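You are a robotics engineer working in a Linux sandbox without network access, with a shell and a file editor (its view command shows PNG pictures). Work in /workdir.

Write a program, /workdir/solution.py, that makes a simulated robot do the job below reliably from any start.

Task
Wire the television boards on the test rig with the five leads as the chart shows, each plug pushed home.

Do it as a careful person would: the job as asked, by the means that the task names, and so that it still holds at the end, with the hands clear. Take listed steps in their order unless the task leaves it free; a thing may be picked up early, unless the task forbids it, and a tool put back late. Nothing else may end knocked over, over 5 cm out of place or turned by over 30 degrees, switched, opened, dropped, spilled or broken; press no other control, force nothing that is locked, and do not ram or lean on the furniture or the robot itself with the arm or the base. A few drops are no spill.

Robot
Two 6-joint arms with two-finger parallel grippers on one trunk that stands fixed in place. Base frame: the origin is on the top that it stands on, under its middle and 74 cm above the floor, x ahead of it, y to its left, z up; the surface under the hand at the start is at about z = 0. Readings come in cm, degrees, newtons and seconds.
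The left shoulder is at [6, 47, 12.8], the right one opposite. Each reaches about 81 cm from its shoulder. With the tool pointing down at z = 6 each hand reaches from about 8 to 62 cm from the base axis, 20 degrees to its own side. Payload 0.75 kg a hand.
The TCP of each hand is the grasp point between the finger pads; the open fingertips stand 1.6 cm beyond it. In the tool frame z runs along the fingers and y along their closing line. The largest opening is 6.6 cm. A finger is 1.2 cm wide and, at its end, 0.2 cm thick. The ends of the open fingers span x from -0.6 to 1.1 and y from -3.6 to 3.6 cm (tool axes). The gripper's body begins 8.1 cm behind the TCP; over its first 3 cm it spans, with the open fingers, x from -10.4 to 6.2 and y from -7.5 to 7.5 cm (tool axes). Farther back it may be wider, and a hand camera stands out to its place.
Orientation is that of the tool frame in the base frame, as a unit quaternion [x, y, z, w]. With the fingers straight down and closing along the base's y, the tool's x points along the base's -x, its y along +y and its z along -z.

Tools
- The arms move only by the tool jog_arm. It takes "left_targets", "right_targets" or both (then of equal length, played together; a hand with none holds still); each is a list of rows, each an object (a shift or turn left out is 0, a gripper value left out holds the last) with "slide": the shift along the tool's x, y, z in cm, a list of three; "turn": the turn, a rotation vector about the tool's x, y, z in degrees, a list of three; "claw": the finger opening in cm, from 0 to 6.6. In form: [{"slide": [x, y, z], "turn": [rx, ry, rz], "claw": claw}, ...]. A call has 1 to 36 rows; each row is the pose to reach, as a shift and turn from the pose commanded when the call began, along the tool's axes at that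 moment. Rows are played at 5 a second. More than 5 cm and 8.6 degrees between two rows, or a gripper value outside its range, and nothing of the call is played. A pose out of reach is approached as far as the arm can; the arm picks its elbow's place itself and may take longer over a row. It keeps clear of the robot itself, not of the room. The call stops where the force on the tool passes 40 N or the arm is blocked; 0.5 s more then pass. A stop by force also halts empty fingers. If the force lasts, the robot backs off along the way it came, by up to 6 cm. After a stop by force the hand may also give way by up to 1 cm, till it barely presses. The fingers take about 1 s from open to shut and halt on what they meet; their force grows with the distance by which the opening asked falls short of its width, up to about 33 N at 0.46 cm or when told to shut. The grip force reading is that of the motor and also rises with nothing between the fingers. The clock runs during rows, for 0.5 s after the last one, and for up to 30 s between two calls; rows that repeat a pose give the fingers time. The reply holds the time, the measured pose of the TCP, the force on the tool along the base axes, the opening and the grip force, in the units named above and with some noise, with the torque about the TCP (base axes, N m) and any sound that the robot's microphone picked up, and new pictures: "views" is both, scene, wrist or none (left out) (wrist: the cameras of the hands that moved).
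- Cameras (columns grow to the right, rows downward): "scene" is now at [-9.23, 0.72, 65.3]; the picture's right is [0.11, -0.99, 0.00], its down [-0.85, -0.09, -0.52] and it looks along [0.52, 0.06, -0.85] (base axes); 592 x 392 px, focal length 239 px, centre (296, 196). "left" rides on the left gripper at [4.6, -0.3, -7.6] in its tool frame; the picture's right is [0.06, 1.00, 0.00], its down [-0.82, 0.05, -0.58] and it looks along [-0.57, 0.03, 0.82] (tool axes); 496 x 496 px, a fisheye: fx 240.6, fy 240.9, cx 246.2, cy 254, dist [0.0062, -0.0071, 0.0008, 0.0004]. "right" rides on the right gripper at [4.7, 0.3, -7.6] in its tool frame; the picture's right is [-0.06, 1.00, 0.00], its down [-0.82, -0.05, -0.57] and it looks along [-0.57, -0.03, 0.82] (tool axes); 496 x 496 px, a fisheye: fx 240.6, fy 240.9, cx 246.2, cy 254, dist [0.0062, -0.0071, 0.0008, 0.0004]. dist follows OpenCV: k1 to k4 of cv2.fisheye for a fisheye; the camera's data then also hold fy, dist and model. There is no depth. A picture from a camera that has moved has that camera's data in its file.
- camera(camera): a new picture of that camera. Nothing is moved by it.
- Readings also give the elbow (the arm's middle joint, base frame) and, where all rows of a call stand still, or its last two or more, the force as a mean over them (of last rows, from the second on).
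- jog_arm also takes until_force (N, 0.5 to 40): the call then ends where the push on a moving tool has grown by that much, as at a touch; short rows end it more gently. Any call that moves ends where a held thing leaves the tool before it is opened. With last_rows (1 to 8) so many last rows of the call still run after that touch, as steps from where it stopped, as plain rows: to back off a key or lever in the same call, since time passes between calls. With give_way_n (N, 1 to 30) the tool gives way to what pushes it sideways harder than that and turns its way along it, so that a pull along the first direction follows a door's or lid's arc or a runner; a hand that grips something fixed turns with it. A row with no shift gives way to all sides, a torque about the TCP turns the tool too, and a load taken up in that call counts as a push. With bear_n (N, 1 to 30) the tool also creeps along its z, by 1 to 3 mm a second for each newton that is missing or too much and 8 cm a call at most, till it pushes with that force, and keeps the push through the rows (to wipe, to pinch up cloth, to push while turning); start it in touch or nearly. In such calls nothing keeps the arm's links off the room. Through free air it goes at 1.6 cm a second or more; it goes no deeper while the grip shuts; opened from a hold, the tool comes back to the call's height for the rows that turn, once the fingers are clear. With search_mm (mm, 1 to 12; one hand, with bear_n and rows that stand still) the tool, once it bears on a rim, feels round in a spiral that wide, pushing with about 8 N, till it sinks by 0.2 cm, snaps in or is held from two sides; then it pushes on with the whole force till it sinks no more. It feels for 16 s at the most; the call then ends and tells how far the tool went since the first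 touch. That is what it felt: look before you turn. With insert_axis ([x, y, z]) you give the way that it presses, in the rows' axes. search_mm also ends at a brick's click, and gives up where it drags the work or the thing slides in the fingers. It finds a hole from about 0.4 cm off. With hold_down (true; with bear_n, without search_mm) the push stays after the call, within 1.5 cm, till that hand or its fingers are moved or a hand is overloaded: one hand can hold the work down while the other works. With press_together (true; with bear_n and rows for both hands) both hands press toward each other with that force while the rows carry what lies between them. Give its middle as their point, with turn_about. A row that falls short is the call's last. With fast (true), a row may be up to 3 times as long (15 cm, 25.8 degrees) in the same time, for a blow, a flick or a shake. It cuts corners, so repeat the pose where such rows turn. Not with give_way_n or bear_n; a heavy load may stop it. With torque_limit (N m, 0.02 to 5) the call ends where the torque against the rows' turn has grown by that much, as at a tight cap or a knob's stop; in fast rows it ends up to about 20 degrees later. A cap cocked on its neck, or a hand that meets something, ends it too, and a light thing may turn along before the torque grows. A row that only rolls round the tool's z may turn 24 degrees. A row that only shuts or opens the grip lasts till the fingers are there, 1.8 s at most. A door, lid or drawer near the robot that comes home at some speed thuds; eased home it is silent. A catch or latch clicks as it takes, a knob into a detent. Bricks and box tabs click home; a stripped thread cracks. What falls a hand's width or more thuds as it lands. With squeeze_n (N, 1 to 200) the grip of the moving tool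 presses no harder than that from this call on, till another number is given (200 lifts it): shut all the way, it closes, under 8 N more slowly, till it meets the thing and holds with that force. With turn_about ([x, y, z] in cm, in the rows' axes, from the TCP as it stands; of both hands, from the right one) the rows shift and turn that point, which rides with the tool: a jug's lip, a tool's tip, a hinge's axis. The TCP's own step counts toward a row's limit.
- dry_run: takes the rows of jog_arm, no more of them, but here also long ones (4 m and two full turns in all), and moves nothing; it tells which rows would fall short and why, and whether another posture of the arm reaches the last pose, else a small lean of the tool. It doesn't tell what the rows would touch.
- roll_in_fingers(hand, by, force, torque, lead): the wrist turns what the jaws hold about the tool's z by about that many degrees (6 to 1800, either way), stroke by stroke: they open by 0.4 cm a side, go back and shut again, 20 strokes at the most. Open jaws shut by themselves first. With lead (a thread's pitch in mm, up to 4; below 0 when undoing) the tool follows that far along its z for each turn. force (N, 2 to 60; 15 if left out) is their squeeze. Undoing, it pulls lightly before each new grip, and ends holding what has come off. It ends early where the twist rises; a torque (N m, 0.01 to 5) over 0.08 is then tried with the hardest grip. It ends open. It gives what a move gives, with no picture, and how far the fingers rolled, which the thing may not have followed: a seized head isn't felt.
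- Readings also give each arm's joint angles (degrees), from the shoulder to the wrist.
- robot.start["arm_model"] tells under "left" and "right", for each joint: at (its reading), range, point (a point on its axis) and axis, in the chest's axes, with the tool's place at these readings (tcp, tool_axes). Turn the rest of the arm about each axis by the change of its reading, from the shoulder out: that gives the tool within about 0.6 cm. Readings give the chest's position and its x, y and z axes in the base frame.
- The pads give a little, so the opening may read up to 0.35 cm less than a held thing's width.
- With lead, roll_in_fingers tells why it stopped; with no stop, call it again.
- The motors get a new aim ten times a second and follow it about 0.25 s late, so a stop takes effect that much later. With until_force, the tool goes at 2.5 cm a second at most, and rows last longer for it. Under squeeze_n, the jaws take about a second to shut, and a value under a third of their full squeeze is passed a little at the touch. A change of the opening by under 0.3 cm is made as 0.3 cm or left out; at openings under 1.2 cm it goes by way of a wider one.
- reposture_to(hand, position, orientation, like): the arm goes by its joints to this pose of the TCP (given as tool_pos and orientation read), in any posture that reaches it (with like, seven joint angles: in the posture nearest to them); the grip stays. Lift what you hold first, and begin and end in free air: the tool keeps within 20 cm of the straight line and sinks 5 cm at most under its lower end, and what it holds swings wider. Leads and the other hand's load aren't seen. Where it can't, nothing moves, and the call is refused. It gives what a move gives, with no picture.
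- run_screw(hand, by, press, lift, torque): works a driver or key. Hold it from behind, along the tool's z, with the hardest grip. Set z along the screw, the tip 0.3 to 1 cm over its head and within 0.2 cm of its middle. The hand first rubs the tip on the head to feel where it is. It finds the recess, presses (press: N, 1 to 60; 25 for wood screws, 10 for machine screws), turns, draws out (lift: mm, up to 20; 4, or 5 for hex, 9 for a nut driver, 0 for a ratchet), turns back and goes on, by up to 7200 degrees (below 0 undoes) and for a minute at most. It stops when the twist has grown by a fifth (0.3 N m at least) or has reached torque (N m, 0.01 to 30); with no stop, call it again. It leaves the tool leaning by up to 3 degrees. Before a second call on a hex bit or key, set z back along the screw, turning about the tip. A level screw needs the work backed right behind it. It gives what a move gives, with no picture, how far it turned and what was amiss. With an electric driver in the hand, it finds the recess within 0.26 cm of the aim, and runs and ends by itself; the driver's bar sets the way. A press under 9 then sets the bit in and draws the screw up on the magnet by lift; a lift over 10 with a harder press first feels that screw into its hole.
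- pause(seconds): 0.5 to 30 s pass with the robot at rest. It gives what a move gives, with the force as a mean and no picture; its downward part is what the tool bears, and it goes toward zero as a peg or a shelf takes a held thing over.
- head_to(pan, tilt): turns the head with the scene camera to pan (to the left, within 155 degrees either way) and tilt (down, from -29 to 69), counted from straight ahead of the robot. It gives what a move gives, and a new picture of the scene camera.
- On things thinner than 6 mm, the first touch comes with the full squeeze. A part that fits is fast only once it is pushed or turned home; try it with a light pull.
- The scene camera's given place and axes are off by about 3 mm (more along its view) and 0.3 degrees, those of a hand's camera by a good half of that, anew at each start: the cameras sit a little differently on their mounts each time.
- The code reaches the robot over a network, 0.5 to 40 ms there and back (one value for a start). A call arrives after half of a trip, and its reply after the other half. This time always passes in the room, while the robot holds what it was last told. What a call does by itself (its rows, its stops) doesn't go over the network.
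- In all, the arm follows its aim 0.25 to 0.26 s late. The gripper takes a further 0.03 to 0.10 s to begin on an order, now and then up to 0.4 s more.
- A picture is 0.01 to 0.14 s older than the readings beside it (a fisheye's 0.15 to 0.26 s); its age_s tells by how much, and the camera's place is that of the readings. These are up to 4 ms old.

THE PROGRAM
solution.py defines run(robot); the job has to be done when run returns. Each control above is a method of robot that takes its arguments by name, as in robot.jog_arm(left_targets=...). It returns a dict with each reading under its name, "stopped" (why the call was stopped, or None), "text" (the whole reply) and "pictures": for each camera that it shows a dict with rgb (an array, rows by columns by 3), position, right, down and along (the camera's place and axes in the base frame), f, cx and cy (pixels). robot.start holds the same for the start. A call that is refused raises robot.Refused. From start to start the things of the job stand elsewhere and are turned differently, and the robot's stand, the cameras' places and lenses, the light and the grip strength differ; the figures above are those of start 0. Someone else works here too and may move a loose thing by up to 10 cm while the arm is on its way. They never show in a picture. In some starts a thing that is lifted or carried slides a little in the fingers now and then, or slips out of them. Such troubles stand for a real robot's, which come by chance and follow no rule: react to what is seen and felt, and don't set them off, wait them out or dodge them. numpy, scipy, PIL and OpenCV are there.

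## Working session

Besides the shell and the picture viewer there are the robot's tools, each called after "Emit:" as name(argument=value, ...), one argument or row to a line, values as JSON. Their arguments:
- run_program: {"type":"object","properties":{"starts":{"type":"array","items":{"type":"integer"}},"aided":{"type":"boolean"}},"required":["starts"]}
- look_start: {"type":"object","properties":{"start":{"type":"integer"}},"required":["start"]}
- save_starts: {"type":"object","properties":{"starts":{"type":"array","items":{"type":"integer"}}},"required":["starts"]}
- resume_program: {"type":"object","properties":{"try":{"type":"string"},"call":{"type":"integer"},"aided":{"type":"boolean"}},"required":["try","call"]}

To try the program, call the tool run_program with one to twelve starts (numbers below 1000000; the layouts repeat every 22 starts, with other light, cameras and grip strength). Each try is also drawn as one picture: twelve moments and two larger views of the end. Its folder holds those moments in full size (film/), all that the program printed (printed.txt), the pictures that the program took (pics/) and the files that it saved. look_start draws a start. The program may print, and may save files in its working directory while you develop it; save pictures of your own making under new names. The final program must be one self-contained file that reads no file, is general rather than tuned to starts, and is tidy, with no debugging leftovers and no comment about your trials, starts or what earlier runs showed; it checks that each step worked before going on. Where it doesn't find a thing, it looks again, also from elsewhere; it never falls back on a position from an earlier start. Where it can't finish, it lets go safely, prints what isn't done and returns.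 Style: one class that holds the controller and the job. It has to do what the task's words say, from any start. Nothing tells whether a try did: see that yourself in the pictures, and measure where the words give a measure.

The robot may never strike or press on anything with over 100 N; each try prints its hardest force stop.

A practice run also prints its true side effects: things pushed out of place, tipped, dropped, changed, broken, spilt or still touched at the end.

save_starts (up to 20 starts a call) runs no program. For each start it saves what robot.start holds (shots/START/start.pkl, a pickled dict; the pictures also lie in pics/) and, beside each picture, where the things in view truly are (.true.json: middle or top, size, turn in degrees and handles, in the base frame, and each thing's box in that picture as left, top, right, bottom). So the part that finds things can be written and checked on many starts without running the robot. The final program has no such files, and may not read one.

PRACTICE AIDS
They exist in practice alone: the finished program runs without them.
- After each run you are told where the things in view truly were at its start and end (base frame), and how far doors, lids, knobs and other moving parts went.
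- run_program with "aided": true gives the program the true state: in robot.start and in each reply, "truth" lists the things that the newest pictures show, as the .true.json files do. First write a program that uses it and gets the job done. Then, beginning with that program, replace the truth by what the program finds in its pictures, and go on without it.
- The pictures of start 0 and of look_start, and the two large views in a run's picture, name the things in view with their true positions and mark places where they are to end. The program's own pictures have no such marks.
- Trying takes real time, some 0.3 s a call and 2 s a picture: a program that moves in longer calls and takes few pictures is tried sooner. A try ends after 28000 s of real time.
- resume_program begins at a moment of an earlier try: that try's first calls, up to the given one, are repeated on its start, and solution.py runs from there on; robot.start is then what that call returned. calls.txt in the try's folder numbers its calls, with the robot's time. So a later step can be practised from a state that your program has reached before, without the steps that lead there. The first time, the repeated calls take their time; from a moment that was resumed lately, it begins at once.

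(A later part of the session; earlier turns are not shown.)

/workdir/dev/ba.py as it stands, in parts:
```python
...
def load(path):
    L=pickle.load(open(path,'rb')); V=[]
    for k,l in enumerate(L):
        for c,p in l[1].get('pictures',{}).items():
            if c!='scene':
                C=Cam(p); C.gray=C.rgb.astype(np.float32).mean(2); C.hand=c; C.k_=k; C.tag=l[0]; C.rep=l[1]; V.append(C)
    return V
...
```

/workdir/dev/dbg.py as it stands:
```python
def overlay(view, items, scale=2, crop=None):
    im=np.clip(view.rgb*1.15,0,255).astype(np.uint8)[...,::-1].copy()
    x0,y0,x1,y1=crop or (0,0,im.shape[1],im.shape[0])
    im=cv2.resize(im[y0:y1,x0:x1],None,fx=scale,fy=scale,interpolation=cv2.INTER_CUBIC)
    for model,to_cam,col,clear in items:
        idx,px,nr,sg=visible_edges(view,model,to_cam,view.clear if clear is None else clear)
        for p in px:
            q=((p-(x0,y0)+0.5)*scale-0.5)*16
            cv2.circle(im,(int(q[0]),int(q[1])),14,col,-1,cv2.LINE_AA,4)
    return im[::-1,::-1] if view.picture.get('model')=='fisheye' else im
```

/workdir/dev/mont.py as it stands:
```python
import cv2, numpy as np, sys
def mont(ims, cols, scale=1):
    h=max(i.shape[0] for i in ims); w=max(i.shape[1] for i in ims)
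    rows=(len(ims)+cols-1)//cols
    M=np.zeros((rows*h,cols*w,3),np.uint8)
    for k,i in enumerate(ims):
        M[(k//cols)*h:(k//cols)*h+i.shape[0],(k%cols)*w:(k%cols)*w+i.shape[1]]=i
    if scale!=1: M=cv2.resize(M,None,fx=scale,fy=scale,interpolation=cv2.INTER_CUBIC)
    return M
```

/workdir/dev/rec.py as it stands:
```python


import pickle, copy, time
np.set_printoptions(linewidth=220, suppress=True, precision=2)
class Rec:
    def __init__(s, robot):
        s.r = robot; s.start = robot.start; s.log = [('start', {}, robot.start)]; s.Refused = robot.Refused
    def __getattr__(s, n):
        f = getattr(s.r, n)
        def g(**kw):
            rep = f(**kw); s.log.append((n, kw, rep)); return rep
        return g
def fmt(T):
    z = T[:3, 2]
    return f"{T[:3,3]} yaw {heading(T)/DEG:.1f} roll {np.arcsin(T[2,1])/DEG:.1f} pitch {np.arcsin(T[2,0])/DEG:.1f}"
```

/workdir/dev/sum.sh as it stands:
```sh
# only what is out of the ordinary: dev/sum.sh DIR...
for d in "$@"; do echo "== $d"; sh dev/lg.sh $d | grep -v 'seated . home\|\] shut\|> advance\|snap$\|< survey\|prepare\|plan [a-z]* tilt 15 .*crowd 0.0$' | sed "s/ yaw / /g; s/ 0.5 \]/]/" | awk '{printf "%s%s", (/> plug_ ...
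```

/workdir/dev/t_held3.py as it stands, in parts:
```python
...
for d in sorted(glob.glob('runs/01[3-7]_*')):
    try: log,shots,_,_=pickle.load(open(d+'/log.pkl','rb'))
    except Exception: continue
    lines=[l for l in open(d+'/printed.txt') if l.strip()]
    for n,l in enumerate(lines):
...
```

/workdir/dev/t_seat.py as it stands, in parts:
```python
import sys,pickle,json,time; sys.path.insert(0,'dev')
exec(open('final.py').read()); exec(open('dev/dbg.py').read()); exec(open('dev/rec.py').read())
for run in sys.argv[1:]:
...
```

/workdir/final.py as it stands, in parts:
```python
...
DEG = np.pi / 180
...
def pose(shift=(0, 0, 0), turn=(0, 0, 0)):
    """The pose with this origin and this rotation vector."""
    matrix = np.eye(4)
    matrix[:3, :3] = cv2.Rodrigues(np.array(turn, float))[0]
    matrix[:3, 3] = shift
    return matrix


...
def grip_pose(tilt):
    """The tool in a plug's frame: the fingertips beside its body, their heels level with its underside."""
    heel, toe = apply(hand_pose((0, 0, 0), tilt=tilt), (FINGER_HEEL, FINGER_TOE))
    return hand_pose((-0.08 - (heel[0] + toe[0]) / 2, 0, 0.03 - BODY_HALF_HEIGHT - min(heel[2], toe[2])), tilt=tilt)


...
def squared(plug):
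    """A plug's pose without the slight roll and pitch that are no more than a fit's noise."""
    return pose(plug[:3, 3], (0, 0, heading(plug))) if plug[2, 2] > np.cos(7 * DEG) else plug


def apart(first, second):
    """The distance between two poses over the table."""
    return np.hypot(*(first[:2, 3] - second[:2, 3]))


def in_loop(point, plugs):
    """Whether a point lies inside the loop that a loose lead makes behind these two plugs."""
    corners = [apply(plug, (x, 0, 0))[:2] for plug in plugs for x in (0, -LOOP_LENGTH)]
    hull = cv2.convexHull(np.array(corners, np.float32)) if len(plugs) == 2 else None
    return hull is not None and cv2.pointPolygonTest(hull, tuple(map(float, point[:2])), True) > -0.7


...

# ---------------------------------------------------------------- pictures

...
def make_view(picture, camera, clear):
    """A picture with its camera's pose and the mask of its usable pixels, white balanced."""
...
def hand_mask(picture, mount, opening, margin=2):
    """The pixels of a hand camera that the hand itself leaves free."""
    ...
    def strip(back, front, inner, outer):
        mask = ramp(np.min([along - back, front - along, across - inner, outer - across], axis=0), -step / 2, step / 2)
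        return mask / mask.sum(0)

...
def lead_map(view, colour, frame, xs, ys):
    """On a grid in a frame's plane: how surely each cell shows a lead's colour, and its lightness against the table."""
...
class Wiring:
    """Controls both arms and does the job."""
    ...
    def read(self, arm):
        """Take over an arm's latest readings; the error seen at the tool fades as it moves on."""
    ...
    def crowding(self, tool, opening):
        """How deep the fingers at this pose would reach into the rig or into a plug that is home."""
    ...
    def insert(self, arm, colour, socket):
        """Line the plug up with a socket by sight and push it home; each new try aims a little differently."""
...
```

View /workdir/dev/v/a.png

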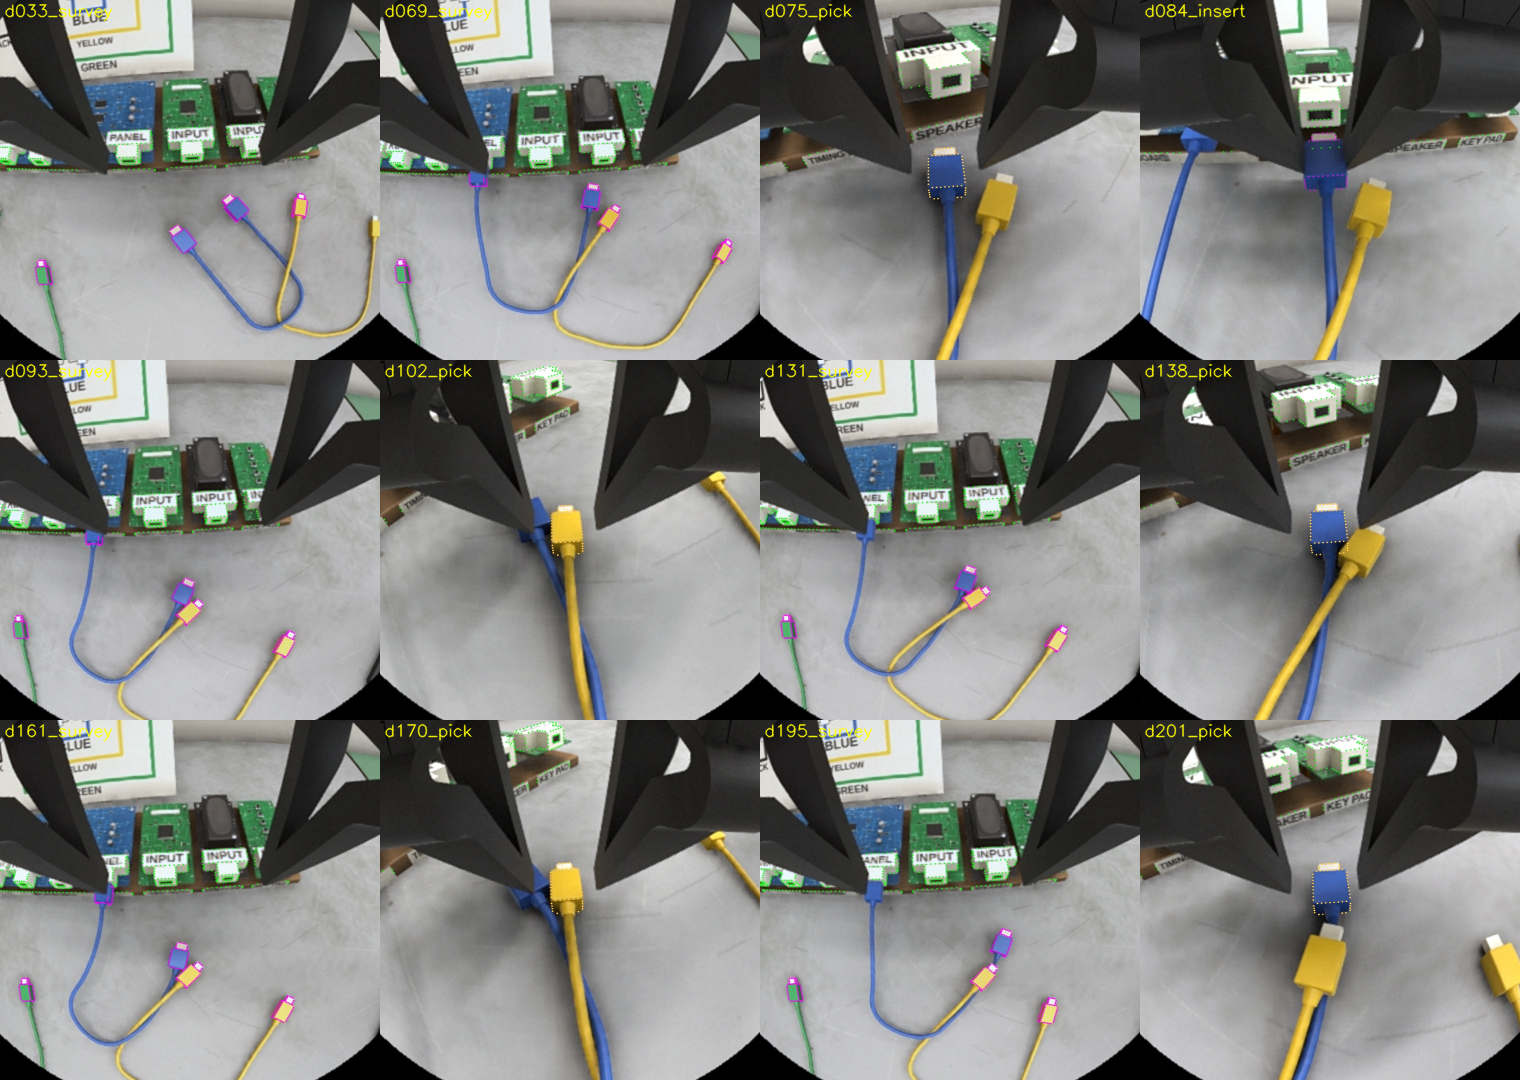

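```bash
cd /workdir && cat > dev/t_cross.py <<'E'
import sys,pickle,glob,re; sys.path.insert(0,'.'); sys.path.insert(0,'dev')
import importlib.util,types
exec(open('final.py').read())
import os
os.system('cat final.py dev/dbg.py dev/rec.py dev/tail.py > /tmp/solution.py'); sys.path.insert(0,'/tmp'); import solution
from mont import mont
np.set_printoptions(precision=1,suppress=True,linewidth=200)
ORDER=['blue','yellow','green','black','red']
def over2(view, colour, plug, other, L):
    xs, ys, maps, runs = np.arange(-L, -1.2, 0.06), np.arange(-5, 5, 0.06), [], []
    for cord in (colour, other):
        match = cv2.GaussianBlur(lead_map(view, cord, squared(plug) @ pose((0, 0, -0.1)), xs, ys)[0], (0, 0), 1)
        around = np.zeros_like(match)
        for angle in np.arange(0, 180, 10) * DEG:
            shifts = np.outer((-22, -12, 12, 22), (np.cos(angle), np.sin(angle))).round().astype(int)
            around = np.maximum(around, np.min([np.roll(match, shift, (0, 1)) for shift in shifts], axis=0))
        maps.append(match); runs.append(cv2.GaussianBlur(around, (0, 0), 1.5))
    crossing = runs[0] * runs[1]
    weight = np.maximum(crossing - 0.7 * crossing.max(), 0)
    i,j=np.unravel_index(crossing.argmax(),crossing.shape)
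    return crossing.max(), (weight * (maps[0] - maps[1])).sum()/max(weight.sum(),1e-6), xs[i], ys[j]
ims=[]
for d in sorted(glob.glob('runs/01[3-8]_*')):
    if d.endswith('013_start3'): continue
    try: log,shots,_,_=pickle.load(open(d+'/log.pkl','rb'))
    except Exception: continue
    lines=[l for l in open(d+'/printed.txt') if l.strip()]
    adv=None; seen=set()
    for l in lines:
        if '> advance' in l: adv=l.split()[-1]
        m=re.match(r'\[ *(\d+)\] +spot (\w+) \S+ \d+ \S+ \[([^]]*)\] yaw (\S+)',l)
        if m: seen.add((int(m[1]),adv,m[2],tuple(map(float,m[3].split())),float(m[4])))
    for c in sorted({s[0] for s in seen}):
        sh=[s for s in shots if s['call']==c][0]
        if sh['tag']!='survey': continue
        here=[s for s in seen if s[0]==c]; adv=here[0][1]
        ours=[pose((*s[3][:2],0.5),(0,0,s[4]*DEG)) for s in here if s[2]==adv and s[3][2]<2.5]
        v=None
        for s in here:
            if ORDER.index(s[2])<=ORDER.index(adv) or not ours: continue
            p=pose((*s[3][:2],0.5),(0,0,s[4]*DEG)); dist=min(apart(p,o) for o in ours)
            if dist>10: continue
            P=log[c][2]['pictures'][sh['hand']]
            v=v or make_view(P,sh['camera'],hand_mask(P,sh['mount'],sh['opening']))
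            r=over2(v,s[2],p,adv,10)
            if r[0]>0.1 or dist<4: print(d[5:],c,adv,s[2],'dist',round(dist,1),p[:2,3],'loop',in_loop(p[:3,3],ours),'cross',np.array(r).round(2).tolist())
    del log
E
python dev/t_cross.py
```

```text
013_start0 10 blue yellow dist 7.2 [ -5.6 -25.6] loop False cross [0.89, 1.0, -6.7, 0.1]
013_start0 35 blue yellow dist 7.3 [ -5.6 -25.7] loop False cross [0.88, 1.0, -6.82, 0.28]
013_start0 67 blue yellow dist 3.3 [ -5.5 -21. ] loop False cross [0.13, 1.0, -6.1, -0.14]
013_start0 244 black red dist 6.2 [-4.7 31.3] loop False cross [0.9, -0.27, -5.44, -0.02]
013_start14 10 blue yellow dist 5.6 [-10.1 -12.3] loop True cross [0.76, -0.05, -7.96, 0.1]
013_start14 13 blue yellow dist 5.6 [-10.1 -12.4] loop True cross [0.78, -0.1, -7.9, 0.34]
013_start14 33 blue yellow dist 5.6 [-10.1 -12.3] loop True cross [0.75, 0.09, -7.96, 0.1]
013_start14 36 blue yellow dist 5.7 [-10.2 -12.3] loop True cross [0.78, -0.06, -8.02, 0.04]
013_start14 54 blue yellow dist 8.2 [-10.1 -19.2] loop False cross [0.82, 0.24, -8.02, 0.22]
013_start14 105 blue yellow dist 9.3 [ -8.9 -18.1] loop False cross [0.6, -0.23, -6.7, -0.02]
015_start10 10 blue yellow dist 5.9 [-10.4 -21.5] loop False cross [0.23, -1.0, -8.68, 0.64]
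015_start10 13 blue yellow dist 5.9 [-10.4 -21.5] loop False cross [0.45, -1.0, -8.68, 0.22]
015_start10 34 blue yellow dist 5.9 [-10.4 -21.5] loop False cross [0.25, -1.0, -8.62, 0.7]
015_start10 73 blue yellow dist 5.7 [ -8.3 -21.9] loop False cross [0.58, -1.0, -8.44, -0.2]
015_start12 263 black red dist 5.8 [-12.6  23.3] loop True cross [0.76, 0.76, -5.56, -0.08]
015_start12 263 black red dist 8.2 [-14.4  29.6] loop False cross [0.11, 0.35, -2.86, -0.32]
015_start12 266 black red dist 5.7 [-12.5  23.3] loop True cross [0.95, 0.94, -5.56, -0.14]
015_start12 285 black red dist 5.4 [-8.1 28.6] loop True cross [0.68, 0.12, -4.66, -0.14]
015_start12 288 black red dist 5.4 [-8.2 28.6] loop True cross [0.65, 0.31, -4.6, 0.04]
015_start12 307 black red dist 5.1 [-8.2 28.7] loop True cross [0.7, 0.26, -5.62, -0.14]
015_start12 310 black red dist 5.0 [-8.2 28.6] loop True cross [0.73, 0.58, -5.68, -0.08]
015_start12 329 black red dist 7.9 [-6.1 38.5] loop False cross [0.46, 0.94, -8.26, -0.5]
015_start12 363 black red dist 6.4 [-9.4 17.4] loop False cross [0.63, -0.4, -6.46, 0.34]
015_start12 366 black red dist 6.5 [-9.6 17.5] loop False cross [0.54, 0.05, -6.1, -0.08]
015_start12 385 black red dist 5.6 [-10.   18.9] loop False cross [0.7, 0.08, -2.68, 0.04]
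015_start2 10 blue yellow dist 3.8 [ -5.3 -22.4] loop False cross [0.0, 0.0, -10.0, -5.0]
015_start2 13 blue yellow dist 3.8 [ -5.2 -22.4] loop False cross [0.0, 0.0, -10.0, -5.0]
015_start2 35 blue yellow dist 3.8 [ -5.3 -22.4] loop False cross [0.0, 0.0, -10.0, -5.0]
015_start3 10 blue yellow dist 7.2 [-11.7 -21.5] loop False cross [0.45, 1.0, -8.74, 0.28]
015_start3 13 blue yellow dist 7.1 [-11.7 -21.6] loop False cross [0.37, 1.0, -8.92, -0.08]
015_start3 36 blue yellow dist 7.2 [-11.7 -21.5] loop False cross [0.67, 1.0, -8.86, -0.02]
015_start3 242 black red dist 9.8 [-14.6  23.1] loop True cross [0.51, 1.0, -2.62, -0.14]
015_start3 245 black red dist 9.2 [-13.9  29.6] loop False cross [0.13, 0.59, -5.08, 0.34]
015_start3 245 black red dist 9.8 [-14.5  23.1] loop True cross [0.78, 1.0, -2.68, -0.2]
015_start3 265 black red dist 9.6 [-14.1  22.6] loop True cross [0.75, 1.0, -2.2, -0.14]
015_start3 268 black red dist 9.5 [-14.   22.5] loop True cross [0.73, 1.0, -2.38, -0.32]
016_start16 10 blue yellow dist 8.2 [-11.9 -13.1] loop True cross [0.73, 0.99, -4.42, 0.04]
016_start16 13 blue yellow dist 8.2 [-11.9 -13.2] loop True cross [0.71, 1.0, -4.3, 0.28]
016_start16 32 blue yellow dist 8.2 [-11.9 -13. ] loop True cross [0.6, 0.98, -4.72, 0.04]
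016_start16 35 blue yellow dist 8.2 [-11.9 -13. ] loop True cross [0.68, 0.97, -4.72, 0.1]
016_start17 10 blue yellow dist 8.4 [-14.9 -11.4] loop True cross [0.89, 0.99, -5.08, 0.04]
016_start17 13 blue yellow dist 8.4 [-14.9 -11.4] loop True cross [0.92, 0.99, -5.08, -0.08]
016_start17 34 blue yellow dist 7.9 [-14.5 -11.5] loop True cross [0.81, 1.0, -5.14, -0.14]
016_start17 37 blue yellow dist 8.0 [-14.5 -11.4] loop True cross [0.75, 1.0, -5.14, -0.08]
016_start17 294 black red dist 8.2 [-16.8  21. ] loop True cross [0.3, 1.0, -4.06, -0.2]
016_start17 297 black red dist 8.2 [-16.9  20.8] loop True cross [0.15, 1.0, -2.62, -0.02]
016_start17 369 black red dist 9.4 [-12.9  16. ] loop False cross [0.36, 1.0, -1.24, -0.2]
016_start17 372 black red dist 9.5 [-12.9  15.9] loop False cross [0.66, 1.0, -1.24, -0.08]
016_start17 393 black red dist 5.5 [-12.9  20.5] loop False cross [0.12, 0.55, -3.34, 0.28]
016_start18 267 black red dist 8.8 [-7.9 34. ] loop False cross [0.11, 0.49, -3.22, -0.26]
016_start7 54 blue green dist 5.7 [-6.1  2.8] loop False cross [0.34, 0.95, -5.92, -0.08]
016_start9 10 blue yellow dist 6.6 [ -7.4 -22.8] loop False cross [0.97, -0.89, -7.48, 0.04]
016_start9 13 blue yellow dist 6.5 [ -7.4 -22.8] loop False cross [0.96, -0.91, -7.42, -0.02]
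016_start9 33 blue yellow dist 6.6 [ -7.4 -22.8] loop False cross [0.97, -0.91, -7.48, 0.1]
016_start9 289 black red dist 3.7 [-3.7 29.4] loop False cross [0.45, 1.0, -1.54, -0.2]
016_start9 289 black red dist 9.3 [-8.7 33.5] loop False cross [0.11, 0.79, -2.56, 0.16]
017_start10 10 blue yellow dist 5.9 [-10.4 -21.5] loop False cross [0.26, -1.0, -8.68, 0.64]
017_start10 13 blue yellow dist 5.8 [-10.4 -21.5] loop False cross [0.45, -1.0, -8.68, 0.16]
017_start10 33 blue yellow dist 5.9 [-10.4 -21.5] loop False cross [0.26, -1.0, -8.68, 0.64]
017_start10 68 blue yellow dist 5.6 [ -8.2 -21.9] loop False cross [0.6, -1.0, -8.5, -0.26]
017_start10 278 black red dist 5.3 [-6.5 36. ] loop False cross [0.49, 1.0, -8.56, -0.68]
017_start16 10 blue yellow dist 8.2 [-11.8 -13. ] loop True cross [0.68, 1.0, -4.36, 0.1]
017_start16 13 blue yellow dist 8.2 [-11.9 -13.2] loop True cross [0.73, 1.0, -4.3, 0.28]
017_start16 33 blue yellow dist 8.2 [-11.8 -13. ] loop True cross [0.64, 0.99, -4.78, 0.1]
017_start16 36 blue yellow dist 8.2 [-11.8 -13. ] loop True cross [0.68, 0.98, -4.78, 0.04]
017_start3 10 blue yellow dist 7.2 [-11.7 -21.5] loop False cross [0.42, 1.0, -8.68, 0.28]
017_start3 13 blue yellow dist 7.3 [-11.6 -21.6] loop False cross [0.4, 1.0, -8.92, -0.08]
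017_start3 34 blue yellow dist 7.2 [-11.6 -21.5] loop False cross [0.64, 1.0, -8.86, -0.08]
017_start3 268 black red dist 9.8 [-14.5  23.1] loop True cross [0.53, 1.0, -2.62, -0.14]
017_start3 271 black red dist 9.1 [-13.9  29.6] loop False cross [0.12, 0.6, -5.2, 0.34]
017_start3 271 black red dist 9.8 [-14.5  23.1] loop True cross [0.76, 1.0, -2.68, -0.2]
017_start3 293 black red dist 9.6 [-14.1  22.6] loop True cross [0.77, 1.0, -2.2, -0.14]
017_start3 329 black red dist 9.9 [-10.8  17.5] loop False cross [0.14, 0.79, -1.24, -0.32]
018_start110 10 blue yellow dist 7.2 [ -5.6 -25.6] loop False cross [0.89, 1.0, -6.7, 0.04]
018_start110 13 blue yellow dist 7.2 [ -5.7 -25.6] loop False cross [0.77, 1.0, -6.76, 0.4]
018_start110 33 blue yellow dist 7.3 [ -5.6 -25.7] loop False cross [0.9, 1.0, -6.7, -0.02]
018_start110 69 blue yellow dist 2.9 [ -5.3 -20.6] loop False cross [0.09, 0.15, -5.68, -0.08]
018_start110 93 blue yellow dist 2.1 [ -8.8 -17. ] loop False cross [0.04, 1.0, -4.0, -0.14]
018_start110 96 blue yellow dist 2.2 [ -8.8 -17.1] loop False cross [0.08, 0.17, -9.82, 0.22]
018_start110 131 blue yellow dist 2.0 [ -7.7 -18.4] loop False cross [0.13, 1.0, -3.22, -0.14]
018_start110 161 blue yellow dist 2.0 [ -9.  -15.8] loop False cross [0.05, 0.48, -7.18, -0.38]
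018_start110 164 blue yellow dist 2.2 [ -9.1 -15.9] loop False cross [0.09, 0.66, -3.58, 0.22]
018_start110 195 blue yellow dist 4.1 [ -9.7 -18.1] loop False cross [0.57, -0.97, -7.66, -0.44]
018_start110 381 black red dist 6.2 [-4.7 31.3] loop False cross [0.91, 0.26, -5.38, -0.02]
018_start121 10 blue green dist 3.6 [ -7.2 -12.9] loop True cross [0.0, 0.0, -10.0, -5.0]
018_start121 13 blue green dist 3.8 [ -7.2 -13.1] loop True cross [0.0, 0.0, -10.0, -5.0]
018_start121 38 blue green dist 3.6 [ -7.2 -12.9] loop True cross [0.0, 0.0, -10.0, -5.0]
018_start121 41 blue green dist 3.6 [ -7.3 -12.9] loop True cross [0.0, 0.0, -10.0, -5.0]
018_start121 44 blue green dist 3.7 [ -7.2 -13. ] loop True cross [0.0, 0.0, -10.0, -5.0]
018_start124 10 blue yellow dist 5.7 [-10.1 -12.3] loop True cross [0.74, 0.18, -7.96, -0.02]
018_start124 13 blue yellow dist 5.7 [-10.2 -12.3] loop True cross [0.82, -0.15, -8.02, 0.04]
018_start124 32 blue yellow dist 8.4 [-10.2 -19.1] loop False cross [0.83, 0.11, -7.84, 0.28]
018_start124 35 blue yellow dist 8.4 [-10.1 -19.1] loop False cross [0.86, 0.16, -7.9, 0.1]
018_start124 55 blue yellow dist 8.4 [-10.2 -19.1] loop False cross [0.86, -0.01, -7.84, 0.34]
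018_start124 90 blue yellow dist 7.7 [ -7.7 -17.2] loop False cross [0.84, 0.51, -2.62, -0.08]
```

```bash
cd /workdir && grep -h 'plan .*crowd' runs/01[3-8]_*/printed.txt | awk '{print $NF}' | sort -n | uniq -c | tr '\n' ';'; python - <<'E'
import sys; sys.path.insert(0,'.')
from final import *
class S: plugged={7:'blue'}
for x in (-1,-1.5,-2,-2.5,-3,-4,-5):
    print(x,[[round(Wiring.crowding(S,pose((x,y,0.5),(0,0,yaw*DEG))@grip_pose(t*DEG),2.6),2) for t in (15,33)] for y,yaw in ((-22,0),(-22,30),(-22,60),(-22,90),(-16,-20))])
E
```

```text
    385 0.0;      1 0.02;      1 0.31;-1 [[np.float64(0.0), np.float64(0.0)], [np.float64(1.15), np.float64(0.31)], [np.float64(1.81), np.float64(1.76)], [np.float64(2.66), np.float64(2.79)], [np.float64(0.87), np.float64(0.5)]]
-1.5 [[np.float64(0.0), np.float64(0.0)], [np.float64(0.86), np.float64(0.0)], [np.float64(1.55), np.float64(1.4)], [np.float64(2.29), np.float64(2.65)], [np.float64(0.42), np.float64(0.5)]]
-2 [[np.float64(0.0), np.float64(0.0)], [np.float64(0.36), np.float64(0.0)], [np.float64(1.12), np.float64(0.9)], [np.float64(2.1), np.float64(2.29)], [np.float64(0.45), np.float64(0.5)]]
-2.5 [[np.float64(0.0), np.float64(0.0)], [np.float64(0.07), np.float64(0.0)], [np.float64(0.92), np.float64(0.4)], [np.float64(1.79), np.float64(2.2)], [np.float64(0.45), np.float64(0.5)]]
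-3 [[np.float64(0.0), np.float64(0.0)], [np.float64(0.0), np.float64(0.0)], [np.float64(0.42), np.float64(0.0)], [np.float64(1.55), np.float64(1.8)], [np.float64(0.45), np.float64(0.5)]]
-4 [[np.float64(0.0), np.float64(0.0)], [np.float64(0.0), np.float64(0.0)], [np.float64(0.0), np.float64(0.0)], [np.float64(0.99), np.float64(1.3)], [np.float64(0.45), np.float64(0.08)]]
-5 [[np.float64(0.0), np.float64(0.0)], [np.float64(0.0), np.float64(0.0)], [np.float64(0.0), np.float64(0.0)], [np.float64(0.3), np.float64(0.3)], [np.float64(0.16), np.float64(0.0)]]
```

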